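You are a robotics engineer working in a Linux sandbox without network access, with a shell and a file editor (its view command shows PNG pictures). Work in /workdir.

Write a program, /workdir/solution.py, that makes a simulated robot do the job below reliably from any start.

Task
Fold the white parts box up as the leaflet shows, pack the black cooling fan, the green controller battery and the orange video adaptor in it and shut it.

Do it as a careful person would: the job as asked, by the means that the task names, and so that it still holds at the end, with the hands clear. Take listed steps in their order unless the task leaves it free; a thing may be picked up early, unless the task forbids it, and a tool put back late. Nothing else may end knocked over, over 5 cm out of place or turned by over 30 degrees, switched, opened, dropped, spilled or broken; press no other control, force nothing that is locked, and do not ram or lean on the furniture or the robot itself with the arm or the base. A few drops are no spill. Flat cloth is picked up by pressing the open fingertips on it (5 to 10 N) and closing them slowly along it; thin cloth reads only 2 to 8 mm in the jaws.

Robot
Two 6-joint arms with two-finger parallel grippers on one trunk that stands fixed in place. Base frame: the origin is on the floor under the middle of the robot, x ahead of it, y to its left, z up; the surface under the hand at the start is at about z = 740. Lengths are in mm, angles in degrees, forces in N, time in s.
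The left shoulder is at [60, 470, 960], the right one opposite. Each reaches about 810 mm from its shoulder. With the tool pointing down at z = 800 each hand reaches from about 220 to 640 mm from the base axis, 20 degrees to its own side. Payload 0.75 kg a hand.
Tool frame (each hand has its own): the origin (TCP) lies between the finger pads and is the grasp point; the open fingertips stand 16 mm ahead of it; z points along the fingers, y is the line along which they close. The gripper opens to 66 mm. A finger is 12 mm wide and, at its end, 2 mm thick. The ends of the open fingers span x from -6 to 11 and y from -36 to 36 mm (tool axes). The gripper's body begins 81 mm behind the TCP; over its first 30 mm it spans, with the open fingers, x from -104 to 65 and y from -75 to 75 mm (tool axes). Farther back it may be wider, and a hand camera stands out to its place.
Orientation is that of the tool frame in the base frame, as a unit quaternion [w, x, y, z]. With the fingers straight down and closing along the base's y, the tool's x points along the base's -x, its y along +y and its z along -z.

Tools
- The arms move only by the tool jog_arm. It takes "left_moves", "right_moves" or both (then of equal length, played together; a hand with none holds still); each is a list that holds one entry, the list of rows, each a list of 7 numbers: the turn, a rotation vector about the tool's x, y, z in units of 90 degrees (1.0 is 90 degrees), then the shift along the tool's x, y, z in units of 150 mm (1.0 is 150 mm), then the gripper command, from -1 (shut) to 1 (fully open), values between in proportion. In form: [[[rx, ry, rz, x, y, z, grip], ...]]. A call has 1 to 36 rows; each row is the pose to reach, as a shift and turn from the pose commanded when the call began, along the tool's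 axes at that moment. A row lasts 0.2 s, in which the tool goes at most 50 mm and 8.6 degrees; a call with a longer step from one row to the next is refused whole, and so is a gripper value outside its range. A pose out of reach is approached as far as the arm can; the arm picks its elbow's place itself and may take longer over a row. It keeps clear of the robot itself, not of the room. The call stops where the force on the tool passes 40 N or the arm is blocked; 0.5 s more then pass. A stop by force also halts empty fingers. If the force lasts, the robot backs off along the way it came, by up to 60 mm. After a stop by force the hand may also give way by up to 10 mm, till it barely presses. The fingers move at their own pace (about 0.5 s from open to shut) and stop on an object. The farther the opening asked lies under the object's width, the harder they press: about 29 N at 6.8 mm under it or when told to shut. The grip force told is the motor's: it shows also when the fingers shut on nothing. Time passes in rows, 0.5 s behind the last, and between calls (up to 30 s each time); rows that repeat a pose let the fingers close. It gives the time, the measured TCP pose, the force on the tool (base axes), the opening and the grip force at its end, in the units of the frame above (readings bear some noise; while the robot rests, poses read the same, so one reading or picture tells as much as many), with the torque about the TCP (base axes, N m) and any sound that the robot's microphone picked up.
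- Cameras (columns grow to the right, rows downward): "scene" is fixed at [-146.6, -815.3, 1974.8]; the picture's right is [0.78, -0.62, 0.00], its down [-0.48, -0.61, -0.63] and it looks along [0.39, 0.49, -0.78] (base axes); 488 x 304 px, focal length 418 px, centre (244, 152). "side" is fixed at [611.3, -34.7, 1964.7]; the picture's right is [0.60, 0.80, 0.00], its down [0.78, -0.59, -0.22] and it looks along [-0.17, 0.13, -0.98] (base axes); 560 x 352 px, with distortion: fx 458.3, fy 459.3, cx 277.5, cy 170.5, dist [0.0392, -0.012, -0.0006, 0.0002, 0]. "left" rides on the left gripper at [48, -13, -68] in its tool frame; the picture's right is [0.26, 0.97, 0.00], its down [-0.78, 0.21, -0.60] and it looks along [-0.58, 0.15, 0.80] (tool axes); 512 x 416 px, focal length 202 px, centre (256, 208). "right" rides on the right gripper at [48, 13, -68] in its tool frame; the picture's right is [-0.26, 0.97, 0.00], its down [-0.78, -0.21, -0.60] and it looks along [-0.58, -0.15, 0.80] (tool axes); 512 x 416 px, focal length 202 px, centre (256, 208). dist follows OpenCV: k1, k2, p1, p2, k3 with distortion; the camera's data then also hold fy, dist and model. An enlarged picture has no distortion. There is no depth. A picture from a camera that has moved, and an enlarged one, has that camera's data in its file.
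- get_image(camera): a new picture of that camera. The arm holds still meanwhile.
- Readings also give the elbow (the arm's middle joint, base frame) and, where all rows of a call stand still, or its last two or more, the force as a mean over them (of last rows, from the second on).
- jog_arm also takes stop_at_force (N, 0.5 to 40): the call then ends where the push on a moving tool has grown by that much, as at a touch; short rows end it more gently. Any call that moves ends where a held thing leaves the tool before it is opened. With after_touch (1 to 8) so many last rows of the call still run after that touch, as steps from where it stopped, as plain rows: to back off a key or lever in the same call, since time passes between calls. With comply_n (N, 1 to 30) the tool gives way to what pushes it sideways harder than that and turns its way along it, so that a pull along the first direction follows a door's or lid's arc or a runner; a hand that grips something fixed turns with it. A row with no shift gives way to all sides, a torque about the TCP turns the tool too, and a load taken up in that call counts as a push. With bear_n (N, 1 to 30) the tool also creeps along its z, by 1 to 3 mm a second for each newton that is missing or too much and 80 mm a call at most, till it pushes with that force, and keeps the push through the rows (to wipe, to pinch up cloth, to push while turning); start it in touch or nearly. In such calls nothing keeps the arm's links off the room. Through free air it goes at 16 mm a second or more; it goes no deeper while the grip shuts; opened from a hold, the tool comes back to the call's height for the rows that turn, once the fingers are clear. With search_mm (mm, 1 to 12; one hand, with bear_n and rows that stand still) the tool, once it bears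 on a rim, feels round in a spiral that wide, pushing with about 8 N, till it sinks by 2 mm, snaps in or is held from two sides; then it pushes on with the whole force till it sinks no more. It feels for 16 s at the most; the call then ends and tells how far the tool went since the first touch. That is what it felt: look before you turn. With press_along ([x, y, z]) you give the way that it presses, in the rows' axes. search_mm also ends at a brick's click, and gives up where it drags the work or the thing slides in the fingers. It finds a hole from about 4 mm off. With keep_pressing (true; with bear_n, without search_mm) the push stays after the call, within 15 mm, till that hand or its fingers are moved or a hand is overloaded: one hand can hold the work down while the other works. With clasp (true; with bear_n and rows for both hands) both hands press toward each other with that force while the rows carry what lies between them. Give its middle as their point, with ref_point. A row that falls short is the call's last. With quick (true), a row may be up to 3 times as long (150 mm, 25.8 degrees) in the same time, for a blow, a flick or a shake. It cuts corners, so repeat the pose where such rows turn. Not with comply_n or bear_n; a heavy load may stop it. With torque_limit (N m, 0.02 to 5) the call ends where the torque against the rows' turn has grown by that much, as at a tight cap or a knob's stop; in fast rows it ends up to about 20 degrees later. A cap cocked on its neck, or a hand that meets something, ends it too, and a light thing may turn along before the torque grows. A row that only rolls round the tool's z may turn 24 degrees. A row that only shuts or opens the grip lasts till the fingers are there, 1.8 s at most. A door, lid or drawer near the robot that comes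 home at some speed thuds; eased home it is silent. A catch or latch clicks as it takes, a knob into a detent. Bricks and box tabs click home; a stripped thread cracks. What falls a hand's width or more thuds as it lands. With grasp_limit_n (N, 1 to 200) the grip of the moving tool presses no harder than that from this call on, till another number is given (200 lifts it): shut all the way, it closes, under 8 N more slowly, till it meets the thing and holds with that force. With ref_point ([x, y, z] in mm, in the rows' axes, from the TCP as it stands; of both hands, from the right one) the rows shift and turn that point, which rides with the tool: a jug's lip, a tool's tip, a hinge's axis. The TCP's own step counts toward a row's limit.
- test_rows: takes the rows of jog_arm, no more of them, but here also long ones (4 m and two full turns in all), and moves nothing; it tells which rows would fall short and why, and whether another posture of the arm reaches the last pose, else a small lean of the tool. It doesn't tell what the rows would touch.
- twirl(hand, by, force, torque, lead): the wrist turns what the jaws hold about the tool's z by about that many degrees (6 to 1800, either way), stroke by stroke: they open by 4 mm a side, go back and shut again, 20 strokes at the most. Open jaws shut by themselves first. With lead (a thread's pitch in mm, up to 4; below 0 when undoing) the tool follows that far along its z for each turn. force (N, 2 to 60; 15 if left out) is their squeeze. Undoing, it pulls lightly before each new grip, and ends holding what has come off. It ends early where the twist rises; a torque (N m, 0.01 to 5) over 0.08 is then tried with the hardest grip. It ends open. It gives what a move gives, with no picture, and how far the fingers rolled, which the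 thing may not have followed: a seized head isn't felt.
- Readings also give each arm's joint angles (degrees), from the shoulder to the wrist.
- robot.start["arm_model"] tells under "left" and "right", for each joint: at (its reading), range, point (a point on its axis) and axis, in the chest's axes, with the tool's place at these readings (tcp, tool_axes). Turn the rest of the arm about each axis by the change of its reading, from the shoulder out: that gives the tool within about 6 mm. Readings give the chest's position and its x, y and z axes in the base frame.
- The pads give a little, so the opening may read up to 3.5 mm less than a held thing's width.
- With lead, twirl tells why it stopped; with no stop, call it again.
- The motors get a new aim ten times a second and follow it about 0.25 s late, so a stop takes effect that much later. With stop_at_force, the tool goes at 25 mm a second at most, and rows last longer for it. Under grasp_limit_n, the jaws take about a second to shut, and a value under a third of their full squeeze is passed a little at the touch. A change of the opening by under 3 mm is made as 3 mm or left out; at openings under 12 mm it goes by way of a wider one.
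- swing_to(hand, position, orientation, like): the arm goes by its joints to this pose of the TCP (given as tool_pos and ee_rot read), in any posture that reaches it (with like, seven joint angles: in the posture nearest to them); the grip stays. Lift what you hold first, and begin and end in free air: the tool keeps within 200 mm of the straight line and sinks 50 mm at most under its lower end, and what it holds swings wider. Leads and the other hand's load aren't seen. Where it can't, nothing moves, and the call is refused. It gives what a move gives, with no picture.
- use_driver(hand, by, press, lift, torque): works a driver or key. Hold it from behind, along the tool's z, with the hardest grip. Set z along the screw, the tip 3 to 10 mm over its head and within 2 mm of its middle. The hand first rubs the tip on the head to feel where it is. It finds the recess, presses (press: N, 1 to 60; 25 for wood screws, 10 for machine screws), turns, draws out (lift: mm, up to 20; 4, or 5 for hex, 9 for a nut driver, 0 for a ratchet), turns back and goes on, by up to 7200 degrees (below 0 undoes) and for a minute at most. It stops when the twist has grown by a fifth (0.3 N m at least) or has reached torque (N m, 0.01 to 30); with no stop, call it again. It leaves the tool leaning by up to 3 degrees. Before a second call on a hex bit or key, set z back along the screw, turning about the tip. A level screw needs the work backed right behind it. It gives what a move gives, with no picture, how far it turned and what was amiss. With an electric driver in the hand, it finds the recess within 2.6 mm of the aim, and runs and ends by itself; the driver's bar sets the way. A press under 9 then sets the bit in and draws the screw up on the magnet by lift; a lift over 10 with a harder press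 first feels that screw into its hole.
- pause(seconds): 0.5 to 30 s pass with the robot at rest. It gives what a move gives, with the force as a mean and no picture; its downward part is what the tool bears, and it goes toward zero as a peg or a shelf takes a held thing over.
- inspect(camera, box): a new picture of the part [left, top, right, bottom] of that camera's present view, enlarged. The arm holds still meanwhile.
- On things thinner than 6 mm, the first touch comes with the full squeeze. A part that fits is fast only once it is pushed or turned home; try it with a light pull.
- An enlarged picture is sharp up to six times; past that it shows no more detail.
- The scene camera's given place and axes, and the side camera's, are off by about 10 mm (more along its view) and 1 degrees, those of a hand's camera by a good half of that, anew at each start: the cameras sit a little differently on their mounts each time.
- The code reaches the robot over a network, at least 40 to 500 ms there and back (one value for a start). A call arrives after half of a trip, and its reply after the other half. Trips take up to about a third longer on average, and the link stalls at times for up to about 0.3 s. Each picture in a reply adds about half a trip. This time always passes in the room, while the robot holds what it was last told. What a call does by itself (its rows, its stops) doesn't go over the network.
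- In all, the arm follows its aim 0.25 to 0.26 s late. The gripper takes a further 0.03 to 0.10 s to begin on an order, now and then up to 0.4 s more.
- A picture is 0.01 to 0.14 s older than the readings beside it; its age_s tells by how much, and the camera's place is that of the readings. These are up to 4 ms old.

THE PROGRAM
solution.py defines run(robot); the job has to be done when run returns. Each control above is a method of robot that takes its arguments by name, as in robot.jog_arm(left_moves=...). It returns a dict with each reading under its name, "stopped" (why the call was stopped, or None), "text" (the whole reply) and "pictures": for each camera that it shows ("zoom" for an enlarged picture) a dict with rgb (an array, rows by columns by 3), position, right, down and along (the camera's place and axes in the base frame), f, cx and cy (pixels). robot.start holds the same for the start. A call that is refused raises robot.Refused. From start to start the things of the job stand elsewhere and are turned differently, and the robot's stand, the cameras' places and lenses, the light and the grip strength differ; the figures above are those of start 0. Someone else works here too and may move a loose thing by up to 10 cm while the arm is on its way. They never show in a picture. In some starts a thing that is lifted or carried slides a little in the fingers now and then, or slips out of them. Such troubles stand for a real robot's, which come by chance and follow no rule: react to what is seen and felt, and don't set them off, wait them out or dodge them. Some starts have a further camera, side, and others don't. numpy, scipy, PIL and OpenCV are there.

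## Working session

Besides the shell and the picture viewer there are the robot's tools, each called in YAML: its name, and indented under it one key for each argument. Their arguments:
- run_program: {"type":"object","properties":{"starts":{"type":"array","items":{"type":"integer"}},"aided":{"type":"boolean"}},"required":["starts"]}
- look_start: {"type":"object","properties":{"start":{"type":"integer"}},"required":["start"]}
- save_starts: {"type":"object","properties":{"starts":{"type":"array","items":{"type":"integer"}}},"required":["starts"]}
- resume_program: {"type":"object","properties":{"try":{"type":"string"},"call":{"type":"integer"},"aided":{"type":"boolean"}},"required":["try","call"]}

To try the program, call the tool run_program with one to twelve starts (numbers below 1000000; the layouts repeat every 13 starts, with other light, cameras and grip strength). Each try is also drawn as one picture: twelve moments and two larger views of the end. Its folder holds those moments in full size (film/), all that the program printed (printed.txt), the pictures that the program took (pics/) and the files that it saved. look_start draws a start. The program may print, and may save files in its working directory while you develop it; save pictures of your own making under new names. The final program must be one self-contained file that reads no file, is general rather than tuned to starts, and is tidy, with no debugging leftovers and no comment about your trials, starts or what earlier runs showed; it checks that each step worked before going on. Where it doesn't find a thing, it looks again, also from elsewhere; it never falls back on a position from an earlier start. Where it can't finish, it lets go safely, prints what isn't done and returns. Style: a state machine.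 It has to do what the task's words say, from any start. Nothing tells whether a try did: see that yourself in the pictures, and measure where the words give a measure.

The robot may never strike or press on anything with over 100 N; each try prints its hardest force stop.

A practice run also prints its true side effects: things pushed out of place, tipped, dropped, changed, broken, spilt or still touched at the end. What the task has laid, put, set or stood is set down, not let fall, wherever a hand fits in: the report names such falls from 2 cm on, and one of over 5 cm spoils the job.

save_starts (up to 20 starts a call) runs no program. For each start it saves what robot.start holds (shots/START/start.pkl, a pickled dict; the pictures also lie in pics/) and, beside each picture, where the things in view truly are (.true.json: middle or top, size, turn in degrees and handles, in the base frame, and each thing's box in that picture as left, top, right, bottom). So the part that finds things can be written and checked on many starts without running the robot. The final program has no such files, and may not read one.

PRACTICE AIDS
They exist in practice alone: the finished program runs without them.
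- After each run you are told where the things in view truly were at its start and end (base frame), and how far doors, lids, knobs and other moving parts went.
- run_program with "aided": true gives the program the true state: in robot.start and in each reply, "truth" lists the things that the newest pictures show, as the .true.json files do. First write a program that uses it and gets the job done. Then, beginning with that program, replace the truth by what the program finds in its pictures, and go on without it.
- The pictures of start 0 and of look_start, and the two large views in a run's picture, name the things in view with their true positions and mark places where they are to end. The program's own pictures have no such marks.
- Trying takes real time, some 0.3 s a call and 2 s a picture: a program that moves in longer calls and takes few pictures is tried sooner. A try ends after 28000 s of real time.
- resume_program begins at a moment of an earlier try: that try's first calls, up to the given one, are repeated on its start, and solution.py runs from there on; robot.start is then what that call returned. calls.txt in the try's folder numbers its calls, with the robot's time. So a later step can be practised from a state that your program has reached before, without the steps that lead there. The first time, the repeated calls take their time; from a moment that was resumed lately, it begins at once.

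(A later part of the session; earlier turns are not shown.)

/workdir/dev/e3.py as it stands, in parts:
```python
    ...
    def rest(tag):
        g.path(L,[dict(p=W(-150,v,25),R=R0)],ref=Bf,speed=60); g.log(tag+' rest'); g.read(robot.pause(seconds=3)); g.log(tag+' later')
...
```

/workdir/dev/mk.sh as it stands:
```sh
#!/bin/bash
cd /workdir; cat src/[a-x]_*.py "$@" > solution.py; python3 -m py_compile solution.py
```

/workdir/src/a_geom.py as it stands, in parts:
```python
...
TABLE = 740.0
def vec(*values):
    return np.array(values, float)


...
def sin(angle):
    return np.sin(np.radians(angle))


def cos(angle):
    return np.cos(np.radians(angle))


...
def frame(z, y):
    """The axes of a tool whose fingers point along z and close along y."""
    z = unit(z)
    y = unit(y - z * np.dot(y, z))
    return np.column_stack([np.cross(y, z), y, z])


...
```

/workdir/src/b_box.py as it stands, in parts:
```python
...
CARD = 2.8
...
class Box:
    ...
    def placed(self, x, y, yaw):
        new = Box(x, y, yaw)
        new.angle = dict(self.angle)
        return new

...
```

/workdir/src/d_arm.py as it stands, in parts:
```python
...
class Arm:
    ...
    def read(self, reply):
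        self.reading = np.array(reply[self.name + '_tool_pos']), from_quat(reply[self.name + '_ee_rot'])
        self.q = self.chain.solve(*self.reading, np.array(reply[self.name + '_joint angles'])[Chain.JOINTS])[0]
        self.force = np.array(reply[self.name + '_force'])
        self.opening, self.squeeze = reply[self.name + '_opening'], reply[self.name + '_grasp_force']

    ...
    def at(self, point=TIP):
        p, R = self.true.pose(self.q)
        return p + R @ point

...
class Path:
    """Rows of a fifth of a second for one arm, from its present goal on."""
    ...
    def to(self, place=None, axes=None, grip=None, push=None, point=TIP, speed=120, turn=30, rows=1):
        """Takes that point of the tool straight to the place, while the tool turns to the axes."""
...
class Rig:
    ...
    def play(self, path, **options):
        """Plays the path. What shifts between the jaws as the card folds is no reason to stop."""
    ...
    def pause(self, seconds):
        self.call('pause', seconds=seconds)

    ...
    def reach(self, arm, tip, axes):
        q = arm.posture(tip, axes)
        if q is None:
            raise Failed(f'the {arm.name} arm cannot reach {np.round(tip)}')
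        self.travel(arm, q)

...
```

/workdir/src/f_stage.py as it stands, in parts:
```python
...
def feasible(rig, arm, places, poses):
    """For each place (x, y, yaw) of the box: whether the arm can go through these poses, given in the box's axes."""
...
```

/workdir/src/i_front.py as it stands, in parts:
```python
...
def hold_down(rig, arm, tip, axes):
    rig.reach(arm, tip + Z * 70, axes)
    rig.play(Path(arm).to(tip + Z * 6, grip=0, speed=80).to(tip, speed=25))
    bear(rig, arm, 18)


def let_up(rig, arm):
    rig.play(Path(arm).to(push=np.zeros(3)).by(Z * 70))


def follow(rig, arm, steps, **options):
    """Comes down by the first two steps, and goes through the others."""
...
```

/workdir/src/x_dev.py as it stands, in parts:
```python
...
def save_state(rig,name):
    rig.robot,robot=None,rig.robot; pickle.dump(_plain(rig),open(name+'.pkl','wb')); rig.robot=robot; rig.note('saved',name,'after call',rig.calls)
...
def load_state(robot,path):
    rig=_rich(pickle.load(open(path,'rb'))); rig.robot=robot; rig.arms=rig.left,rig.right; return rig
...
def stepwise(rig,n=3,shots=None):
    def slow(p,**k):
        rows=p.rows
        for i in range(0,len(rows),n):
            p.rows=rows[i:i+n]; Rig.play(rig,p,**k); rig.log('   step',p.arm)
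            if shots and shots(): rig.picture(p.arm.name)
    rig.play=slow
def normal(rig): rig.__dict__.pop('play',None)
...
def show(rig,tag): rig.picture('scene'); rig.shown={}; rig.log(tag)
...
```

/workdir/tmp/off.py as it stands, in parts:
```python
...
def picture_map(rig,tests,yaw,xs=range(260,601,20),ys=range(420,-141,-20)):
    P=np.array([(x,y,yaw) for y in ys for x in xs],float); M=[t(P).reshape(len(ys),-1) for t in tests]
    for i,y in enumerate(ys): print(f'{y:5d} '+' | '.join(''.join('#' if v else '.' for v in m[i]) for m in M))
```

```bash
cd /workdir; cat src/h_ears.py src/i_front.py src/x_dev.py; cat dev/f10.py dev/f11.py dev/f12.py; cat tmp/l.sh tmp/off.py
```

```text
# ---------------------------------------------------------------- the ears

def finger_corners(side, heights):
    """The corners of one finger's cross-sections, from its tip, in the tool's axes."""
    return np.array([(x, side * y, -s) for s in heights
                     for x in (-5.2 - 0.324 * s, 5 + 0.213 * s) for y in (FLARE * s, 2 + 0.414 * s)])


def ear_steps(box, name, hand, goal):
    """The hand's poses and openings that sweep an ear in with one finger while the other pins the card. The hand
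    leans at first, so that the fingertip pushes, low and far from the crease."""
    side, (u, v), box = PANELS[name][0], np.sign(PANELS[name][1]), box.placed(*box.middle[:2], box.yaw)
    pin, leaning, steps = box.at(30 * u, 101 * v, CARD), box.angle[side], []
    corners = finger_corners(hand, (0, 18, 36))
    for angle in np.linspace(box.angle[name], goal, int((goal - box.angle[name]) / 7) + 2):
        box.angle[name], box.angle[side] = angle, np.interp(angle, (0, 40), (leaning, 88))
        R, t = box.frames()[name]
        outward, lean = unit(R[:, 2] * (-1, -1, 0)), np.interp(angle, (30, 110), (20, 0))
        along = 73.2 + np.interp(angle, (0, 60, 135), (38, 30, 33))
        face = tip = (R @ (92 * u, along * v, 0) + t) * (1, 1, 0) + Z * (pin[2] + 3)
        for _ in range(3):
            across = unit(tip - pin)
            axes = rot(across, -lean * u * v) @ frame(across * across[2] - Z, across * hand)
            sunk = ((face + corners @ axes.T - t) @ R[:, 2]).max()
            tip = face + outward * sunk / -(outward @ R[:, 2])
        opening = min(np.linalg.norm(tip - pin), OPEN)
        steps.append((pin + across * opening / 2 + Z * 5 * sin(lean), axes, opening))
    return steps


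def ear_poses(box, name, hand):
    """The poses that folding this ear takes, in the box's axes."""
    steps = ear_steps(box.placed(0, 0, 0), name, hand, 140)
    return [(tip + Z * (lift - TABLE), axes) for tip, axes, _ in (steps[0], steps[-1]) for lift in (60, 0)]


def tuck_ear(rig, arm, name, hand, goal, seconds):
    (tip, axes, opening), *steps = ear_steps(rig.box, name, hand, goal)
    aside = tip + axes[:, 1] * hand * 8
    path = Path(arm).to(aside + Z * 55, axes, grip=OPEN).to(aside + Z * 8, speed=70).to(tip + Z * 5, grip=opening + 2, rows=2)
    path.to(tip, speed=25).to(push=-17 * Z)
    for tip, axes, opening in steps:
        path.to(tip, axes, grip=opening)
    rig.play(path.wait(0.4))
    rig.log('swept', arm)
    rig.pause(seconds)
    rig.log('held', arm)
    path = Path(arm)
    for tip, axes, opening in reversed(steps[len(steps) * 2 // 5:-1]):
        path.to(tip, axes, grip=opening)
    rig.play(path.by(Z * 60, push=np.zeros(3)))
    rig.log('released', arm)


# ---------------------------------------------------------------- rolling the inner wall in

def on_inner(angles, along):
    """The point (outward, height) on the inner wall so far from its crease, for these angles of the front wall, its
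    top and the inner wall."""
    headings = np.cumsum(angles)
    ways = np.c_[cos(headings), sin(headings)]
    return (0, CARD / 2) + vec(LENGTHS['front'], LENGTHS['top'], along) @ ways + ways[2, ::-1] * (1, -1) * CARD / 2


def roll_steps(box, hand, lean, aside=0.0):
    """The steps that roll the inner wall in. The outer finger pushes the front wall upright and holds it; the inner
    one takes the inner wall down behind the ears."""
    crease, steps = Crease(box, 'front', hand), []
    crease.origin = crease.origin + box.axes @ X * aside
    front, *rest = (box.angle[name] for name in ('front', 'top', 'inner'))

    def add(point, tilt, opening, inward=0.0, down=0.0):
        crease.lean = lean * np.interp(tilt, (-CRANK, 0), (0.4, 1))
        steps.append((*crease.pose(OUTER, crease.at(*point), tilt, opening), opening, -inward * crease.out - down * Z))

    def wall(angle):
        return vec(cos(angle), sin(angle)) * 38 + vec(sin(angle), 1 - cos(angle)) * CARD / 2

    for off in ((18, 45), (18, 0)):
        add(wall(front) + off, -CRANK, OPEN)
    for share in np.linspace(0, 1, 4):
        add(wall(front + (93 - front) * share), -CRANK, OPEN, 7 * share, 2 * share)
    add(wall(93), -CRANK, 42, 7, 2)
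    for share in np.linspace(0, 1, 11):
        angles = vec(90, *(rest + (vec(76, 104) - rest) * share))
        point, heading = on_inner(angles, 28), angles.sum()
        off = CARD / 2 + np.interp(heading, (175, 190, 205, 220), (0, 2, 2, 0))
        across = point - (off, 24)
        tilt = np.clip(np.degrees(np.arctan2(across[1], -across[0])), -2, CRANK)
        opening = -across[0] / cos(tilt)
        add((off, point[1] - opening * sin(tilt)), -tilt, opening - 1, np.interp(heading, (165, 185, 205, 230), (6, 0, 0, 5)), 7)
    return steps


def press(rig, arm, force, seconds, **options):
    """Lets the robot itself creep down till it presses with that force; gives the sounds heard."""
    down = (-Z @ arm.command[1]).tolist()
    reply = rig.call('jog_arm', **{arm.name + '_moves': [[[0] * 6 + [arm.grip / 33 - 1]] * int(5 * seconds)]},
                     bear_n=force, press_along=down, **options)
    rig.log('pressed', arm)
    rig.restate(arm)
    arm.stay()


def bear(rig, arm, force):
    """Presses down till the motors read about that force."""
    rig.go(arm, push=-force * Z)
    for _ in range(3):
        if abs(force - arm.force[2]) < 3:
            break
        arm.trim = arm.trim - arm.give(arm.goal_q)[:, 2] * np.clip(0.7 * (force - arm.force[2]), -8, 8)
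        rig.go(arm)


def hold_down(rig, arm, tip, axes):
    rig.reach(arm, tip + Z * 70, axes)
    rig.play(Path(arm).to(tip + Z * 6, grip=0, speed=80).to(tip, speed=25))
    bear(rig, arm, 18)


def let_up(rig, arm):
    rig.play(Path(arm).to(push=np.zeros(3)).by(Z * 70))


def follow(rig, arm, steps, **options):
    """Comes down by the first two steps, and goes through the others."""
    (above, axes, opening, _), (beside, *_), *steps = steps
    rig.reach(arm, above, axes)
    rig.play(Path(arm).to(grip=opening).to(beside, speed=80))
    path = Path(arm)
    for tip, axes, opening, push in steps:
        path.to(tip, axes, grip=opening, push=push, rows=2 + int(abs(opening - path.grip) / 4))
    rig.play(path, **options)


def open_and_lift(rig, arm, crease):
    """Lets go of the rolled wall so that it can spring open freely if it has not caught."""
    wall = arm.at(crease.finger(OUTER, arm.opening))
    path = Path(arm).to(grip=arm.opening, push=np.zeros(3))
    path.to(*crease.pose(OUTER, wall + crease.out * 2, -8, OPEN), grip=OPEN, rows=8).wait(0.4)
    rig.play(path.by(Z * 22 + crease.out * 6).by(Z * 55 + crease.out * 14), grasp_limit_n=200)

import pickle, time, os
np.set_printoptions(precision=1, suppress=True, linewidth=250)
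TRUE={'side+':'right side','side-':'left side','front ear+':'right front ear','front ear-':'left front ear','back ear+':'right back ear','back ear-':'left back ear','front':'front wall','top':'wall top','inner':'inner wall','back':'back wall','lid':'lid','wing+':'right lid wing','wing-':'left lid wing','flap':'lid flap'}
_call=Rig.call
def _dev_call(rig, tool, **k):
    r=_call(rig, tool, **k)
    if not hasattr(rig,'truth'): rig.truth={}; rig.fresh=set(); rig.calls=0
    rig.calls+=1; rig.reply={k:r.get(k) for k in('left_torque','right_torque')}; rig.t=r.get('time_s',getattr(rig,'t',0)); rig.fresh=set()
    for t in r.get('truth',[]):
        n=t['name'].replace('white parts box ',''); rig.truth[n]=t; rig.fresh.add(n)
    for l in r['text'].split('\n'):
        if 'sound' in l or 'heard' in l or 'click' in l or 'thud' in l or 'short' in l or 'stopped in' in l: _write('   !! '+l[:120]+f" F{rig.left.force} {rig.right.force}")
    return r
Rig.call=_dev_call
def _write(m): open('log.txt','a').write(m+'\n')
def _note(rig,*a): _write(f"{getattr(rig,'t',0):.0f}s "+' '.join(f'{x:.1f}' if isinstance(x,float) else str(x) for x in a))
Rig.note=_note
def _log(rig,tag,arm=None):
    b=rig.truth.get('white parts box',{}); ang={k:round(rig.truth[v]['now']) for k,v in TRUE.items() if v in rig.fresh and abs(rig.truth[v]['now'])>1.5}
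    last=getattr(rig,'shown',{}); ch={k:v for k,v in ang.items() if abs(last.get(k,0)-v)>1}; rig.shown={**last,**ch}
    m=f"#{rig.calls} {tag}: {[int(v) for v in b.get('centre',[0,0,0])]} {b.get('yaw',0):.0f}"+(f" t{b['tilt']}" if b.get('tilt') else '')+' '+' '.join(f'{k}={v}' for k,v in ch.items())
    if arm: m+=f" | {arm.name[0]} e{arm.at()-arm.goal()} F{np.round(arm.force).astype(int)} w{arm.opening} g{arm.squeeze}"
    if arm and np.any(rig.other(arm).push): o=rig.other(arm); m+=f" || e{o.at()-o.goal()} F{np.round(o.force).astype(int)}"
    rig.note(m)
Rig.log=_log
def save_state(rig,name):
    rig.robot,robot=None,rig.robot; pickle.dump(_plain(rig),open(name+'.pkl','wb')); rig.robot=robot; rig.note('saved',name,'after call',rig.calls)
def _plain(o):
    if isinstance(o,(Rig,Arm,Chain,Box)) or type(o).__name__ in ('Item',): return ('obj',type(o).__name__,{k:_plain(v) for k,v in o.__dict__.items() if k not in('arms','scene','play')})
    return o
def _rich(o):
    if isinstance(o,tuple) and len(o)==3 and isinstance(o[0],str) and o[0]=='obj':
        n=object.__new__(globals()[o[1]]); n.__dict__.update({k:_rich(v) for k,v in o[2].items()}); return n
    return o
def load_state(robot,path):
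    rig=_rich(pickle.load(open(path,'rb'))); rig.robot=robot; rig.arms=rig.left,rig.right; return rig
def true_box(rig):
    t=rig.truth['white parts box']; v=vec(*t['centre'][:2],t['yaw'])
    if not hasattr(rig,'shift'): rig.shift=vec(*rig.box.middle[:2],rig.box.yaw)-v; rig.shift[2]=wrap(rig.shift[2])
    b=rig.box.placed(*(v+rig.shift))
    for k,n in TRUE.items():
        if n in rig.truth: b.angle[k]=rig.truth[n]['now']
    return b
def record(rig,arm):
    v=rig.view(arm); n=len([f for f in os.listdir('.') if f.startswith('view')])
    b=true_box(rig); pickle.dump(dict(rgb=v.rgb,f=v.focal,cx=v.centre[0]+.5,cy=v.centre[1]+.5,position=v.place,right=v.axes[:,0],down=v.axes[:,1],along=v.axes[:,2],box=(*b.middle[:2],b.yaw),angle=b.angle),open(f'view{n:02d}.pkl','wb'))
    return v
def _locate(rig,arm,*a,**k):
    record(rig,arm); rig.picture('scene'); rig.box=true_box(rig)
if not hasattr(Rig,'locate'): Rig.locate=_locate
if not hasattr(Rig,'loose_items'): Rig.loose_items=lambda rig:[]
def guarded(f):
    def run(robot):
        try: f(robot)
        except Failed as e: print('FAILED',e)
    return run
def zoom(rig,arm,point,r=28):
    v=View(rig.robot.start['pictures'].get(arm.name) or rig.picture(arm.name),*arm.mount) if False else None
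    s=(point-arm.mount[0])@arm.mount[1]; c=s[:2]/s[2]*202+(256,208)
    rig.call('inspect',camera=arm.name,box=[int(c[0]-r),int(c[1]-r),int(c[0]+r),int(c[1]+r)])
class _Thing:
    def __init__(s,t): s.middle=vec(*t['centre']); s.yaw=t['yaw']
def _items(rig): return [_Thing(t) for n,t in rig.truth.items() if n in('black cooling fan','green controller battery','orange video adaptor')]
if not hasattr(Rig,'items_seen'): Rig.loose_items=_items
def cached_rig(robot):
    rig=Rig(robot); key='_'.join(f'{v:.0f}' for v in robot.start['left_tool_pos']+robot.start['right_tool_pos']); f=f'/workdir/cal/{key}.pkl'
    rig.picture('scene')
    if os.path.exists(f):
        d=pickle.load(open(f,'rb')); rig.box=Box(*d['box']); rig.shift=d['shift']
        for arm in rig.arms: arm.error,arm.mount=d[arm.name]; arm.true=arm.chain.corrected(arm.error)
        for arm in reversed(rig.arms): rig.park(arm)
    else:
        calibrate(rig); rig.picture('scene'); true_box(rig)
        pickle.dump(dict(box=(*rig.box.middle[:2],rig.box.yaw),shift=rig.shift,**{a.name:(a.error,a.mount) for a in rig.arms}),open(f,'wb'))
    rig.note('shift',rig.shift); rig.picture('scene'); rig.box=true_box(rig); return rig
def stepwise(rig,n=3,shots=None):
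    def slow(p,**k):
        rows=p.rows
        for i in range(0,len(rows),n):
            p.rows=rows[i:i+n]; Rig.play(rig,p,**k); rig.log('   step',p.arm)
            if shots and shots(): rig.picture(p.arm.name)
    rig.play=slow
def normal(rig): rig.__dict__.pop('play',None)
def fold_flap(rig,L,name,later,target,goal,most=42,hold=8):
    for attempt in range(8):
        hand=(1,-1)[stage(rig,L,[flap_poses(name,h) for h in(1,-1)],[[flap_poses(n,h) for h in(1,-1)] for n in later])]
        c=Crease(rig.box,name,hand); rig.reach(L,c.at(10,95),c.axes(0)); rig.locate(L); c=Crease(rig.box,name,hand)
        rig.log(f'--- {name} {hand} at {c.angle:.0f}')
        if c.angle>target: return
        if c.angle<9: scoop(rig,L,c,11,1)
        elif c.angle<STEEP: scoop(rig,L,c,8,4)
        elif c.angle<50 and goal>110: fold_over(rig,L,c,105,24,1)
        else: fold_over(rig,L,c,goal,most,hold); target-=2
        rig.picture('scene'); rig.box=true_box(rig); save_state(rig,f'{name}{attempt}')
def do_ears(rig,L,goals):
    names=['back ear+','front ear+','front ear-','back ear-']
    for i,name in enumerate(names):
        hand=(1,-1)[stage(rig,L,[ear_poses(rig.box,name,h) for h in(1,-1)],[[ear_poses(rig.box,n,h) for h in(1,-1)] for n in names[i+1:]])]
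        tip,axes,w=ear_steps(rig.box,name,hand,140)[0]; rig.reach(L,tip+Z*80,axes); rig.locate(L); rig.log(f'--- {name} {hand}')
        tuck_ear(rig,L,name,hand,goals[i],5); rig.locate(L)
def _slip(rig,arm,c):
    n=Crease(true_box(rig),c.name,c.hand); a=arm.at(c.finger(INNER,arm.opening)); rig.note('      A inside',-(a-n.origin)@n.out,'z',a[2]-TABLE,'tilt',np.degrees(np.arcsin(arm.axes[:,2]@n.out)))
Rig.slip=_slip
def move_to(rig,L,x,y,yaw=None,pick=None):
    here=vec(*rig.box.middle[:2],rig.box.yaw); end=vec(x,y,rig.box.yaw if yaw is None else yaw)
    way=here+(end-here)*np.linspace(0,1,6)[:,None]
    g=[g for g in grips(rig.box) if feasible(rig,L,way[1:],[g[:2]]).all() and (pick is None or g[0][0]*pick>0)][0]
    slide_box(rig,L,g,end); rig.locate(L); rig.log('slid')
def show(rig,tag): rig.picture('scene'); rig.shown={}; rig.log(tag)
def here(rig): return vec(*rig.box.middle[:2],rig.box.yaw)[None]
def pick_way(rig,arm,f,leans=(0,12,-12,24,-24)):
    flat=rig.box.placed(0,0,0)
    ok=[(h,l) for l in leans for h in(1,-1) if feasible(rig,arm,here(rig),[(s[0]-Z*TABLE,s[1]) for s in f(flat,h,l)]).all()]
    rig.note(f.__name__,arm.name,ok)
    if not ok: raise Failed('no way')
    return ok[0]
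def sync(rig):
    for a in rig.arms: a.stay(); rig.restate(a)
@guarded
def run(robot):
    rig=load_state(robot,'/workdir/runs/063_start1/inner.pkl'); L,R=rig.arms; sync(rig); rig.locate(L)
    move_to(rig,L,420,260,-20,1)
    fold_flap(rig,L,'front',[],45,93,34,4); save_state(rig,'front')
    if rig.box.angle['front']<35: return
    move_to(rig,L,380,220,0,1); move_to(rig,L,350,75,10,-1)
    hold_down(rig,L,rig.box.at(0,170,CARD),frame(-Z,Y)); rig.log('held',L); show(rig,'ready')
    steps=roll_steps(rig.box,-1,(-12,-12)); rig.reach(R,*steps[0][:2]); rig.locate(R); save_state(rig,'ready')
    steps=roll_steps(rig.box,-1,(-12,-12))
    stepwise(rig,4); follow(rig,R,steps,grasp_limit_n=12); rig.play(Path(R).to(grip=0).wait(0.6)); save_state(rig,'pinched')
    stepwise(rig,1)
    rig.play(Path(R).to(push=-25*Z,rows=5))
    normal(rig); open_and_lift(rig,R,55)
    rig.log('L',L); let_up(rig,L); rig.log('L',L); rig.locate(R); show(rig,'end'); save_state(rig,'rolled')
@guarded
def run(robot):
    rig=load_state(robot,'/workdir/runs/071_start1/pinched.pkl'); L,R=rig.arms; c=Crease(rig.box,'front',-1,-30)
    def st(tag): rig.note(tag,[rig.truth[n]['now'] for n in('front wall','wall top','inner wall')],R.opening,R.squeeze,R.force,'tilt',np.degrees(np.arcsin(R.axes[:,2]@c.out)))
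    rig.play(Path(R).to(None,c.axes(-5),rows=3).wait(0.2),grasp_limit_n=12); st('back')
    rig.play(Path(R).to(push=-12*Z).wait(0.4),grasp_limit_n=200); st('grip')
    for t in(-2,1,4,7):
        rig.play(Path(R).to(None,c.axes(t),rows=2)); st('t')
    rig.pause(1); st('held')
    open_and_lift(rig,R,c); st('open')
    if rig.truth['wall top']['now']<65: return
    tip=rig.box.at(0,-73.2,50); rig.play(Path(R).to(tip+Z*15,c.axes(0),grip=0).wait(0.4).to(tip+Z,speed=25))
    for f in (8,14,20,26): press(rig,R,f,1.6); st(f)
    let_up(rig,R)
    rig.log('L',L); let_up(rig,L); rig.log('L',L); rig.locate(R); show(rig,'end'); save_state(rig,'rolled')
@guarded
def run(robot):
    rig=load_state(robot,'/workdir/runs/072_start1/rolled.pkl'); L,R=rig.arms; rig.park(R); rig.locate(L)
    fold_flap(rig,L,'wing+',['wing-','flap'],78,139,42,3)
    fold_flap(rig,L,'wing-',['flap'],78,139,42,3)
    fold_flap(rig,L,'flap',[],78,139,42,3); show(rig,'end'); save_state(rig,'wings')
#!/bin/bash
# l.sh [grep pattern] : logs of the newest run (all its starts)
cd /workdir; n=${N:-$(ls runs | tail -1 | cut -d_ -f1)}; for d in runs/${n}_start${S:-*}; do echo "== $d"; grep -E -- "${1:-.}" $d/log.txt | tail -${T:-200} | sed -e 's/  */ /g; s/\[ /[/g' | cut -c1-${W:-260}; tail -3 $d/printed.txt | cut -c1-300; done
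import glob,os,sys
os.chdir('/workdir/tmp')
exec(''.join(open(f).read() for f in sorted(glob.glob('/workdir/src/[a-x]_*.py'))))
def why(rig,arm,box,poses):
    for tip,axes in poses:
        t,R=box.at(*tip),box.axes@axes; tool=t-R@TIP; q=arm.true.estimate(tool[None],R[None])[0]; s=hand_spheres(arm.side,40)[10:]
        print(np.round(t),np.round(q),'margin %.0f room %.0f'%(arm.true.margin(q),rig.room_gap(arm,tool+s[:,:3]@R.T,s[:,3])))
def picture_map(rig,tests,yaw,xs=range(260,601,20),ys=range(420,-141,-20)):
    P=np.array([(x,y,yaw) for y in ys for x in xs],float); M=[t(P).reshape(len(ys),-1) for t in tests]
    for i,y in enumerate(ys): print(f'{y:5d} '+' | '.join(''.join('#' if v else '.' for v in m[i]) for m in M))
```

```bash
cd /workdir; ls runs/073_start1 runs/073_start1/film | head -80; tail -12 runs/073_start1/log.txt; ls start0/pics; cat shots/1/pics/*scene*.true.json | head -c 6000
```

```text
runs/073_start1:
calls.txt
film
film.png
flap0.pkl
flap1.pkl
flap2.pkl
log.txt
pics
printed.txt
solution.py
view00.pkl
view01.pkl
view02.pkl
view03.pkl
view04.pkl
view05.pkl
view06.pkl
view07.pkl
view08.pkl
view09.pkl
view10.pkl
view11.pkl
view12.pkl
view13.pkl
view14.pkl
view15.pkl
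wing+0.pkl
wing+1.pkl
wing+2.pkl
wing+3.pkl
wing-0.pkl
wing-1.pkl
wing-2.pkl
wings.pkl

runs/073_start1/film:
00_947s.png
01_989s.png
02_1012s.png
03_1049s.png
04_1086s.png
05_1097s.png
06_1128s.png
07_1153s.png
08_1178s.png
09_1219s.png
10_1240s.png
11_1242s.png
1219s saved flap1 after call 611
1220s #614 --- flap 1 at 58: [412, 58, 742] 2 
1224s #616 nudged: [413, 55, 742] 2  | l e[-0.5  1.6 -0.1] F[-8  4  3] w63.0 g0.5
1224s       A inside 44.1 z 5.6 tilt 0.1
1233s planned 139 inside 45.0 w 30.0
1233s #619 folded: [411, 53, 741] 2 flap=138 | l e[-2.5  0.  -0. ] F[-3  9 13] w28.4 g0.1
1233s       A inside 41.5 z 3.6 tilt 43.3
1240s #621 released: [412, 52, 742] 2 flap=79 | l e[ 1.1 -0.1 -0.3] F[ 0  0 -7] w65.9 g0.1
1240s saved flap2 after call 622
1241s #625 --- flap 1 at 79: [412, 52, 742] 2 
1241s #626 end: [412, 52, 742] 2 side+=89 side-=89 back ear+=67 back ear-=75 top=82 wing+=84 wing-=78 flap=79
1241s saved wings after call 626
000_left.json
000_left.png
000_right.json
000_right.png
000_scene.json
000_scene.png
000_side.json
000_side.png
{"time_s": 0.0, "things": [{"name": "white parts box", "centre": [445.0, 85.0, 741.0], "size": [173.0, 153.0, 3.0], "yaw": 8.0, "tilt": 0, "foot_top_z": [740.0, 743.0], "box": [220, 153, 291, 194]}, {"name": "black cooling fan", "centre": [330.0, -191.0, 748.0], "size": [50.0, 50.0, 16.0], "yaw": -58.0, "tilt": 0, "foot_top_z": [740.0, 756.0], "box": [303, 119, 324, 133]}, {"name": "white parts box inside", "top": [445.0, 86.0, 743.0], "size": [146.0, 116.0], "yaw": 8.0}, {"name": "green controller battery", "centre": [455.0, -177.0, 748.0], "size": [54.0, 34.0, 16.0], "yaw": 96.0, "tilt": 0, "foot_top_z": [740.0, 756.0], "box": [268, 116, 280, 129]}, {"name": "orange video adaptor", "centre": [597.0, -122.0, 748.0], "size": [61.0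, 32.0, 16.0], "yaw": -104.0, "tilt": 0, "foot_top_z": [740.0, 756.0], "box": [218, 118, 234, 131]}, {"name": "white parts box left side", "centre": [337.0, 69.0, 741.0], "moves": "turns", "axis": [-0.14, 0.99, 0.0], "pivot": [359.0, 72.0, 741.0], "now": 0.0, "shut_open": [90.0, 0.0], "box": [290, 158, 308, 195]}, {"name": "white parts box left back ear", "centre": [323.0, 167.0, 741.0], "handles": [[330.0, 187.0, 741.0]], "moves": "turns", "axis": [0.99, 0.14, 0.0], "pivot": [326.0, 142.0, 741.0], "now": 0.0, "shut_open": [90.0, 0.0], "box": [290, 193, 307, 209]}, {"name": "white parts box left front ear", "centre": [351.0, -32.0, 741.0], "handles": [[364.0, -52.0, 741.0]], "moves": "turns", "axis": [-0.99, -0.14, 0.0], "pivot": [347.0, -3.0, 741.0], "now": -0.0, "shut_open": [90.0, 0.0], "box": [292, 147, 307, 160]}, {"name": "white parts box back wall", "centre": [431.0, 183.0, 741.0], "moves": "turns", "axis": [0.99, 0.14, 0.0], "pivot": [434.0, 160.0, 741.0], "now": -0.0, "shut_open": [90.0, 0.0], "box": [216, 187, 289, 207]}, {"name": "white parts box front wall", "centre": [459.0, -14.0, 741.0], "moves": "turns", "axis": [-0.99, -0.14, 0.0], "pivot": [456.0, 9.0, 741.0], "now": -0.0, "shut_open": [90.0, 0.0], "box": [230, 144, 292, 158]}, {"name": "white parts box wall top", "centre": [463.0, -39.0, 741.0], "moves": "turns", "axis": [-0.99, -0.14, 0.0], "pivot": [462.0, -36.0, 741.0], "now": -0.0, "shut_open": [90.0, 0.0], "box": [233, 143, 291, 149]}, {"name": "white parts box left lid wing", "centre": [319.0, 265.0, 741.0], "handles": [[306.0, 273.0, 741.0]], "moves": "turns", "axis": [-0.14, 0.99, 0.0], "pivot": [336.0, 264.0, 741.0], "now": 0.0, "shut_open": [90.0, 0.0], "box": [285, 208, 303, 252]}, {"name": "white parts box inner wall", "centre": [466.0, -65.0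, 741.0], "handles": [[468.0, -78.0, 741.0]], "moves": "turns", "axis": [-0.99, -0.14, 0.0], "pivot": [463.0, -43.0, 741.0], "now": 0.0, "shut_open": [90.0, 0.0], "box": [234, 135, 290, 147]}, {"name": "white parts box lid", "centre": [418.0, 276.0, 741.0], "moves": "turns", "axis": [0.99, 0.14, 0.0], "pivot": [428.0, 205.0, 741.0], "now": 0.0, "shut_open": [90.0, 0.0], "box": [205, 199, 287, 254]}, {"name": "white parts box right side", "centre": [553.0, 100.0, 741.0], "moves": "turns", "axis": [0.14, -0.99, 0.0], "pivot": [531.0, 97.0, 741.0], "now": 0.0, "shut_open": [90.0, 0.0], "box": [203, 152, 230, 187]}, {"name": "white parts box right back ear", "centre": [539.0, 198.0, 741.0], "handles": [[532.0, 216.0, 741.0]], "moves": "turns", "axis": [0.99, 0.14, 0.0], "pivot": [543.0, 173.0, 741.0], "now": 0.0, "shut_open": [90.0, 0.0], "box": [200, 185, 219, 201]}]}
```

```bash
cd /workdir; ls runs/073_start1/pics | tail -6; ls tmp pics | head -5; ls runs | head -5; find . -name "*leaf*" | head; find runs -name "*zoom*.png" | head
```

```text
682_left.json
682_left.png
683_scene.json
683_scene.png
684_scene.json
684_scene.png
pics:

tmp:
a.py
bd.py
002_start0
003_start7
004_start1
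005_start1
006_start1
runs/007_start1/pics/008_zoom.png
runs/007_start1/pics/023_zoom.png
runs/007_start1/pics/020_zoom.png
runs/007_start1/pics/006_zoom.png
runs/007_start1/pics/010_zoom.png
runs/007_start1/pics/013_zoom.png
runs/007_start1/pics/025_zoom.png
runs/007_start1/pics/017_zoom.png
runs/007_start1/pics/015_zoom.png
runs/005_start1/pics/020_zoom.png
```

View /workdir/runs/073_start1/pics/682_left.png

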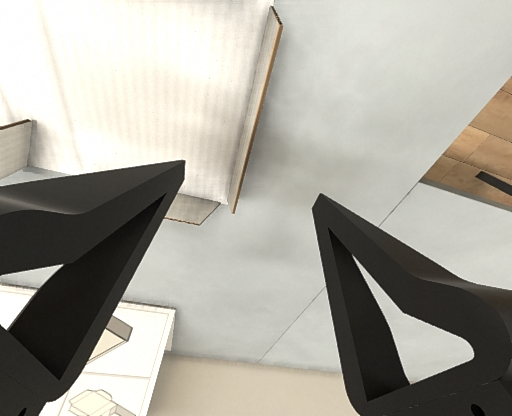

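View /workdir/runs/073_start1/pics/684_scene.png

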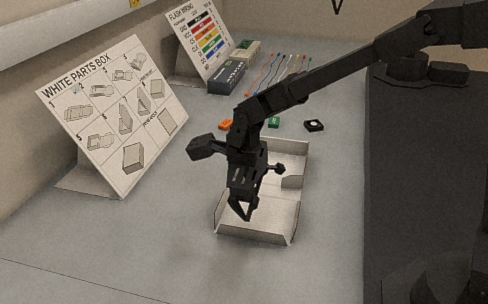

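```bash
cd /workdir; cat > src/j_lid.py <<'EOF'


# ---------------------------------------------------------------- the lid

def leaning(box, lean, hand):
    """The axes of a hand that closes across the box and leans toward the lid's side by that angle."""
    return box.axes @ frame(-Y * sin(lean) - Z * cos(lean), X * hand)


def on_lid(box, back, lid, u, along, inward):
    """The point so far along the lid from its crease and so far to its inner side, for these angles."""
    return box.at(u, 76.6 + 45.1 * cos(back) + along * cos(back + lid) - inward * sin(back + lid),
                  CARD / 2 + 45.1 * sin(back) + along * sin(back + lid) + inward * cos(back + lid))


def lift_steps(box, side, hand):
    """The steps that lift the lid off the table by one of its wings, and let it come to rest."""
    def step(angle, opening, inward=14):
        axes = leaning(box, np.interp(angle, (0, 70), (10, -15)), hand)
        return on_lid(box, angle, 0, 82 * side, 75 + angle / 70, inward), axes, opening, np.zeros(3)

    angles = [*np.linspace(0, 70, 8), 58, 46, 38]
    return [step(0, 30, 75), step(0, 30), *(step(angle, 0) for angle in angles), step(38, 30), step(38, 30, 80)]


def push_steps(box, hand, last):
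    """The steps in which the shut fingers push the lid from behind, till it has turned that far from the table."""
    def step(angle, inward=-6.0):
        back = np.interp(angle, (0, 60, 100), (0, 60, 91))
        along, lean = np.interp(angle, (50, 110), (105, 65)), np.interp(angle, (50, 120), (50, 0))
        return on_lid(box, back, angle - back, 0, along, inward), leaning(box, lean, hand), 0, np.zeros(3)

    first = box.angle['back'] + box.angle['lid']
    tip, *rest = step(first)
    behind = (on_lid(box, box.angle['back'], box.angle['lid'], 0, 143, 0) + box.axes @ Y * 22) * (1, 1, 0) + Z * (tip[2] - 12)
    arc = np.linspace(first, last, int((last - first) / 8) + 2)
    return [(behind + Z * 90, *rest), (behind, *rest), *(step(angle, np.interp(angle, (90, 170), (-6, -2))) for angle in arc)]
EOF
cat > tmp/t4.py <<'EOF'
exec(open('/workdir/tmp/off.py').read())
rig=load_state(None,'/workdir/runs/073_start1/wings.pkl'); L,R=rig.arms
flat=rig.box.placed(0,0,0)
loc=lambda st:[(s[0]-Z*TABLE,s[1]) for s in st]
tests=[]
for side in(-1,1):
    for h in(1,-1): tests.append(lambda P,s=side,h=h:feasible(rig,L,P,loc(lift_steps(flat,s,h))))
f2=flat.placed(0,0,0); f2.angle['back']=34
for h in(1,-1): tests.append(lambda P,h=h:feasible(rig,L,P,loc(push_steps(f2,h,180))))
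for h in(1,-1): tests.append(lambda P,h=h:feasible(rig,R,P,[(vec(0,-20,3),leaning(flat,-28,h)),(vec(0,-20,73),leaning(flat,-28,h))]))
for h in(1,-1): tests.append(lambda P,h=h:feasible(rig,R,P,[(vec(0,-80,35),leaning(flat,-50,h))]))
print('lift --, -+.. push h1,h-1, pin h1,h-1, stop')
picture_map(rig,tests,2,xs=range(280,541,20),ys=range(260,-141,-20))
print(leaning(flat,0,1))
EOF
python3 tmp/t4.py
```

```text
lift --, -+.. push h1,h-1, pin h1,h-1, stop
  260 .............. | .............. | .............. | .............. | .............. | .............. | .............. | .............. | ##............ | ##............
  240 ....########## | ....########## | ###########... | ###########... | .............. | .............. | .............. | .............. | ####.......... | ####..........
  220 ....########## | ....########## | ###########... | ###########... | .............. | .............. | .............. | .............. | #####......... | #####.........
  200 ....########## | ....########## | ##########.... | ##########.... | .............. | .............. | .............. | .............. | ######........ | ######........
  180 ....########## | ....########## | ##########.... | ##########.... | #############. | #############. | .............. | .............. | ########...... | #######.......
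  160 ...########### | ...########### | #########..... | #########..... | ############.. | #############. | .............. | .............. | #########..... | #########.....
  140 ..############ | ..############ | #########..... | #########..... | ############.. | ############.. | ##............ | ##............ | ##########.... | #########.....
  120 ..############ | ..############ | ########...... | ########...... | .##########... | .##########... | ####.......... | ###........... | ##########.... | ##########....
  100 ..############ | .############# | #######....... | #######....... | ##########.... | ##########.... | #####......... | #####......... | ###########... | ###########...
   80 ..############ | .############# | ######........ | #######....... | #########..... | #########..... | #######....... | ######........ | ############.. | ############..
   60 ..############ | ..############ | ######........ | ######........ | ########...... | ########...... | ########...... | #######....... | #############. | ############..
   40 ..###########. | ..###########. | #####......... | #####......... | #######....... | #######....... | #########..... | #########..... | #############. | #############.
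   20 ..#########... | ..##########.. | ####.......... | ####.......... | ######........ | ######........ | ##########.... | ##########.... | ############## | ##############
    0 ..########.... | ...#######.... | ##............ | ###........... | ####.......... | #####......... | ###########... | ##########.... | ############## | ##############
  -20 ..#######..... | ...######..... | #............. | #............. | ###........... | ###........... | ###########... | ###########... | ############## | ##############
  -40 ..#####....... | ...#####...... | .............. | .............. | #............. | #............. | ############.. | ############.. | ############## | ##############
  -60 ..###......... | ...###........ | .............. | .............. | .............. | .............. | #############. | #############. | ############## | ##############
  -80 ..#........... | .............. | .............. | .............. | .............. | .............. | #############. | #############. | ############## | .#############
 -100 .............. | .............. | .............. | .............. | .............. | .............. | ############## | ############## | ############## | .#############
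 -120 .............. | .............. | .............. | .............. | .............. | .............. | ############## | ############## | ############## | .#############
 -140 .............. | .............. | .............. | .............. | .............. | .............. | ############## | ############## | ############## | ..############
[[ 0.  1.  0.]
 [ 1.  0.  0.]
 [ 0.  0. -1.]]
```

```bash
cd /workdir; cat > dev/f13.py <<'EOF'
@guarded
def run(robot):
    rig=load_state(robot,'/workdir/runs/073_start1/wings.pkl'); L,R=rig.arms; rig.locate(L); show(rig,'start')
    hold_down(rig,R,rig.box.at(0,-20,CARD),leaning(rig.box,-28,-1)); rig.log('held',R)
    steps=lift_steps(rig.box,-1,1); rig.reach(L,*steps[0][:2]); rig.locate(L); steps=lift_steps(rig.box,-1,1)
    stepwise(rig,6); follow(rig,L,steps,grasp_limit_n=8); normal(rig); rig.locate(L); show(rig,'lifted'); save_state(rig,'lifted')
    steps=push_steps(rig.box,1,102)
    stepwise(rig,4); follow(rig,L,steps,grasp_limit_n=200); rig.pause(2); show(rig,'up')
    p=Path(L)
    for s in steps[-2:2:-1]: p.to(*s[:2])
    rig.play(p.to(*steps[1][:2]).to(*steps[0][:2])); normal(rig); let_up(rig,R); rig.locate(R); show(rig,'raised'); save_state(rig,'raised')
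EOF
dev/mk.sh dev/f13.py
```

```text
(no output)
```

resume_program:
  try: "073_start1"
  call: 626
  aided: true

```text
start 1: the program ran to its end; ended at 1306 s after 46 calls; force stops 0; side effects: none; picture: runs/074_start1/film.png
truly, at the start (base frame, mm): white parts box middle [445.0, 85.0, 741.0], turned 8.0 degrees; black cooling fan middle [330.0, -191.0, 748.0], turned -58.0 degrees; white parts box inside top [445.0, 86.0, 743.0], turned 8.0 degrees; green controller battery middle [455.0, -177.0, 748.0], turned 96.0 degrees; orange video adaptor middle [597.0, -122.0, 748.0], turned -104.0 degrees; white parts box left side middle [337.0, 69.0, 741.0], turned to 0.0 degrees (shut 90.0, open 0.0); white parts box left back ear middle [323.0, 167.0, 741.0], turned to 0.0 degrees (shut 90.0, open 0.0); white parts box left front ear middle [351.0, -32.0, 741.0], turned to -0.0 degrees (shut 90.0, open 0.0); white parts box back wall middle [431.0, 183.0, 741.0], turned to -0.0 degrees (shut 90.0, open 0.0); white parts box front wall middle [459.0, -14.0, 741.0], turned to -0.0 degrees (shut 90.0, open 0.0); white parts box wall top middle [463.0, -39.0, 741.0], turned to -0.0 degrees (shut 90.0, open 0.0); white parts box left lid wing middle [319.0, 265.0, 741.0], turned to 0.0 degrees (shut 90.0, open 0.0); white parts box inner wall middle [466.0, -65.0, 741.0], turned to 0.0 degrees (shut 90.0, open 0.0); white parts box lid middle [418.0, 276.0, 741.0], turned to 0.0 degrees (shut 90.0, open 0.0); white parts box right side middle [553.0, 100.0, 741.0], turned to 0.0 degrees (shut 90.0, open 0.0); white parts box right back ear middle [539.0, 198.0, 741.0], turned to 0.0 degrees (shut 90.0, open 0.0)
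truly, at the end (base frame, mm): white parts box middle [412.0, 47.0, 741.0], turned 1.0 degrees; black cooling fan middle [330.0, -191.0, 748.0], turned -58.0 degrees; white parts box inside top [412.0, 49.0, 743.0], turned 1.0 degrees; green controller battery middle [455.0, -177.0, 748.0], turned 96.0 degrees; orange video adaptor middle [597.0, -122.0, 748.0], turned -104.0 degrees; white parts box wall top middle [413.0, -26.0, 787.0], turned to 81.4 degrees (shut 90.0, open 0.0); white parts box inner wall middle [413.0, -22.0, 765.0], turned to 97.6 degrees (shut 90.0, open 0.0); white parts box front wall middle [413.0, -29.0, 764.0], turned to 89.4 degrees (shut 90.0, open 0.0); white parts box left front ear middle [354.0, -27.0, 765.0], turned to 89.6 degrees (shut 90.0, open 0.0); white parts box lid flap middle [409.0, 259.0, 860.0], turned to 74.6 degrees (shut 90.0, open 0.0); white parts box left side middle [325.0, 46.0, 764.0], turned to 88.7 degrees (shut 90.0, open 0.0); white parts box right side middle [499.0, 48.0, 764.0], turned to 88.7 degrees (shut 90.0, open 0.0); white parts box left back ear middle [348.0, 126.0, 764.0], turned to 75.2 degrees (shut 90.0, open 0.0); white parts box right back ear middle [474.0, 131.0, 764.0], turned to 67.7 degrees (shut 90.0, open 0.0); white parts box back wall middle [411.0, 147.0, 741.0], turned to 0.0 degrees (shut 90.0, open 0.0); white parts box lid middle [410.0, 219.0, 793.0], turned to 45.8 degrees (shut 90.0, open 0.0)
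truly, parts that move: white parts box left side turns from 90 (shut) to 0 (open) degrees: 0 at the start, 0 to 89 on the way, 88.7 at the end; white parts box left back ear turns from 90 (shut) to 0 (open) degrees: 0 at the start, 0 to 75.4 on the way, 75.2 at the end; white parts box left front ear turns from 90 (shut) to 0 (open) degrees: -0 at the start, -0 to 89.6 on the way, 89.6 at the end; white parts box back wall turns from 90 (shut) to 0 (open) degrees: -0 at the start, -0.8 to 11.5 on the way, 0 at the end; white parts box front wall turns from 90 (shut) to 0 (open) degrees: -0 at the start, -0 to 89.4 on the way, 89.4 at the end; white parts box wall top turns from 90 (shut) to 0 (open) degrees: -0 at the start, -0 to 81.7 on the way, 81.4 at the end; white parts box left lid wing turns from 90 (shut) to 0 (open) degrees: 0 at the start, 0 to 133.2 on the way, 76.4 at the end; white parts box inner wall turns from 90 (shut) to 0 (open) degrees: 0 at the start, 0 to 97.6 on the way, 97.6 at the end
```

```bash
cd /workdir; tmp/l.sh
```

```text
== runs/074_start1
1241s #629 start: [412, 52, 742] 2 side+=89 side-=89 back ear+=67 back ear-=75 wing+=84 wing-=78 flap=79
1252s #634 held: [413, 54, 741] 2 front=89 top=82 inner=98 | r e[0. 4.3 0.9] F[-5 -6 18] w0.0 g22.0
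1257s #638 step: [413, 54, 741] 2 front ear-=90 | l e[-0.2 0.3 0.4] F[7 -6 -4] w65.9 g0.1 || e[-0. 4.5 0.9] F[-2 -3 17]
1259s #639 step: [413, 54, 741] 2 | l e[-0.2 1.3 0.4] F[2 0 5] w29.9 g0.0 || e[0.1 4.5 0.9] F[-2 -2 17]
1261s #640 step: [413, 54, 741] 2 | l e[-1.1 1.5 -1. ] F[-2 0 2] w14.8 g0.0 || e[0.1 4.5 0.9] F[-2 -3 17]
1263s #641 step: [413, 54, 741] 2 back=10 lid=8 wing-=89 | l e[-1.2 0.2 -1.3] F[1 -1 -10] w2.5 g9.1 || e[0.1 4.7 0.9] F[-1 -2 17]
1265s #642 step: [414, 55, 747] 2 t5 lid=34 | l e[0.2 5.2 -3.6] F[-6 7 -4] w2.5 g8.5 || e[0.8 5.3 5.1] F[-3 -7 22]
1267s #643 step: [414, 56, 750] 2 t7 back=12 lid=57 flap=74 | l e[0.9 4.2 -4.6] F[10 -11 -9] w2.5 g8.8 || e[1.2 5.8 7.1] F[-4 -6 21]
1270s #644 step: [413, 55, 741] 3 lid=18 wing-=78 | l e[-1.2 0.2 0.3] F[6 -8 -3] w3.4 g0.0 || e[-0.1 5.6 1.4] F[-2 -2 15]
1272s #645 step: [413, 55, 741] 3 | l e[-1.3 0.3 0.4] F[2 -2 0] w23.8 g0.0 || e[0. 5.6 1.4] F[-2 -2 16]
1274s #646 step: [413, 55, 741] 3 | l e[-1.9 0.7 -1.6] F[-6 8 -1] w29.9 g0.1 || e[0. 5.6 1.4] F[-1 -1 15]
1274s #649 lifted: [413, 55, 741] 3 side+=89 side-=89 front ear-=90 back ear+=68 back ear-=75 front=89 top=82 inner=98 lid=18 wing-=78
1274s saved lifted after call 649
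1276s #650 step: [413, 55, 741] 3 flap=74 | l e[0.5 2.4 -0.6] F[10 -4 -3] w29.9 g0.1 || e[0. 5.6 1.4] F[-1 -1 16]
1278s #651 step: [413, 55, 741] 3 | l e[0.5 0.3 -1.4] F[10 0 -4] w29.9 g0.0 || e[0. 5.6 1.3] F[-1 -1 16]
1279s #652 step: [413, 55, 741] 3 | l e[1.4 0.3 -0.5] F[9 2 -4] w29.9 g0.0 || e[0. 5.6 1.4] F[-1 -2 16]
1282s #653 step: [413, 55, 741] 3 | l e[-0.6 1.2 0.7] F[1 1 4] w0.0 g22.7 || e[0. 5.6 1.3] F[-2 -2 16]
1283s #654 step: [413, 55, 741] 3 | l e[-0.5 0.9 -0.6] F[-5 1 5] w0.0 g22.8 || e[0. 5.6 1.3] F[-2 0 16]
1285s #655 step: [414, 54, 741] 2 lid=34 wing+=84 | l e[-1. 0.5 1.1] F[3 -1 -8] w0.0 g22.8 || e[1.1 4.5 1.1] F[-1 -2 17]
1286s #656 step: [415, 54, 741] 2 lid=43 | l e[0.1 1.9 -0.6] F[-1 0 -7] w0.0 g22.8 || e[1.1 4.5 1.1] F[-1 -2 16]
1288s #657 step: [415, 54, 741] 2 lid=56 | l e[1.2 3.2 -0.5] F[2 1 -6] w0.0 g22.9 || e[1.1 4.5 1.1] F[-1 -3 16]
1289s #658 step: [415, 54, 741] 2 lid=74 | l e[-0.1 3.4 -1. ] F[-5 4 0] w0.0 g22.8 || e[1.1 4.5 1.1] F[-1 -1 16]
1291s #659 step: [415, 54, 741] 2 lid=90 | l e[0.5 3. -1.6] F[-9 6 0] w0.0 g23.0 || e[1.2 4.5 1.1] F[-1 -1 16]
1292s #660 step: [415, 54, 741] 2 lid=94 wing+=79 | l e[15.5 23.8 -1.6] F[-8 16 3] w0.0 g23.0 || e[1.2 4.4 1.1] F[-2 -2 17]
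1293s #661 step: [415, 53, 741] 1 back ear+=70 | l e[20.9 29.8 -1.4] F[-9 18 3] w0.0 g22.9 || e[1.9 3.6 0.9] F[-2 -5 17]
1296s #663 up: [416, 53, 741] 1 side+=88 side-=89 front ear-=90 back ear+=71 front=89 top=82 inner=98 lid=93 wing+=77 wing-=76 flap=75
1298s #664 step: [416, 53, 741] 1 back ear-=75 lid=82 | l e[-0.1 2.2 -1.4] F[9 -4 -4] w0.0 g22.9 || e[2.4 3.2 1. ] F[-2 -4 16]
1299s #665 step: [416, 53, 741] 1 lid=55 | l e[-0.9 -0.2 -0.2] F[2 -1 4] w0.0 g22.4 || e[2.4 3.2 1. ] F[-2 -3 17]
1300s #666 step: [416, 53, 741] 1 back ear+=68 lid=48 | l e[-1.5 0.4 -0.4] F[-2 -1 1] w0.0 g22.9 || e[2.4 3.2 1. ] F[-2 -3 17]
1302s #667 step: [416, 53, 741] 1 | l e[-0.7 0.3 -0.3] F[7 0 -7] w0.0 g22.7 || e[2.4 3.2 1. ] F[-1 -3 16]
1303s #668 step: [416, 53, 741] 1 | l e[-0.6 1.7 0.5] F[2 1 -6] w0.0 g22.4 || e[2.3 3.2 1. ] F[-1 -3 16]
1305s #672 raised: [412, 47, 741] 1 side+=89 side-=89 front ear-=90 back ear+=68 back ear-=75 front=89 top=81 inner=98 lid=46 flap=75
1305s saved raised after call 672
```

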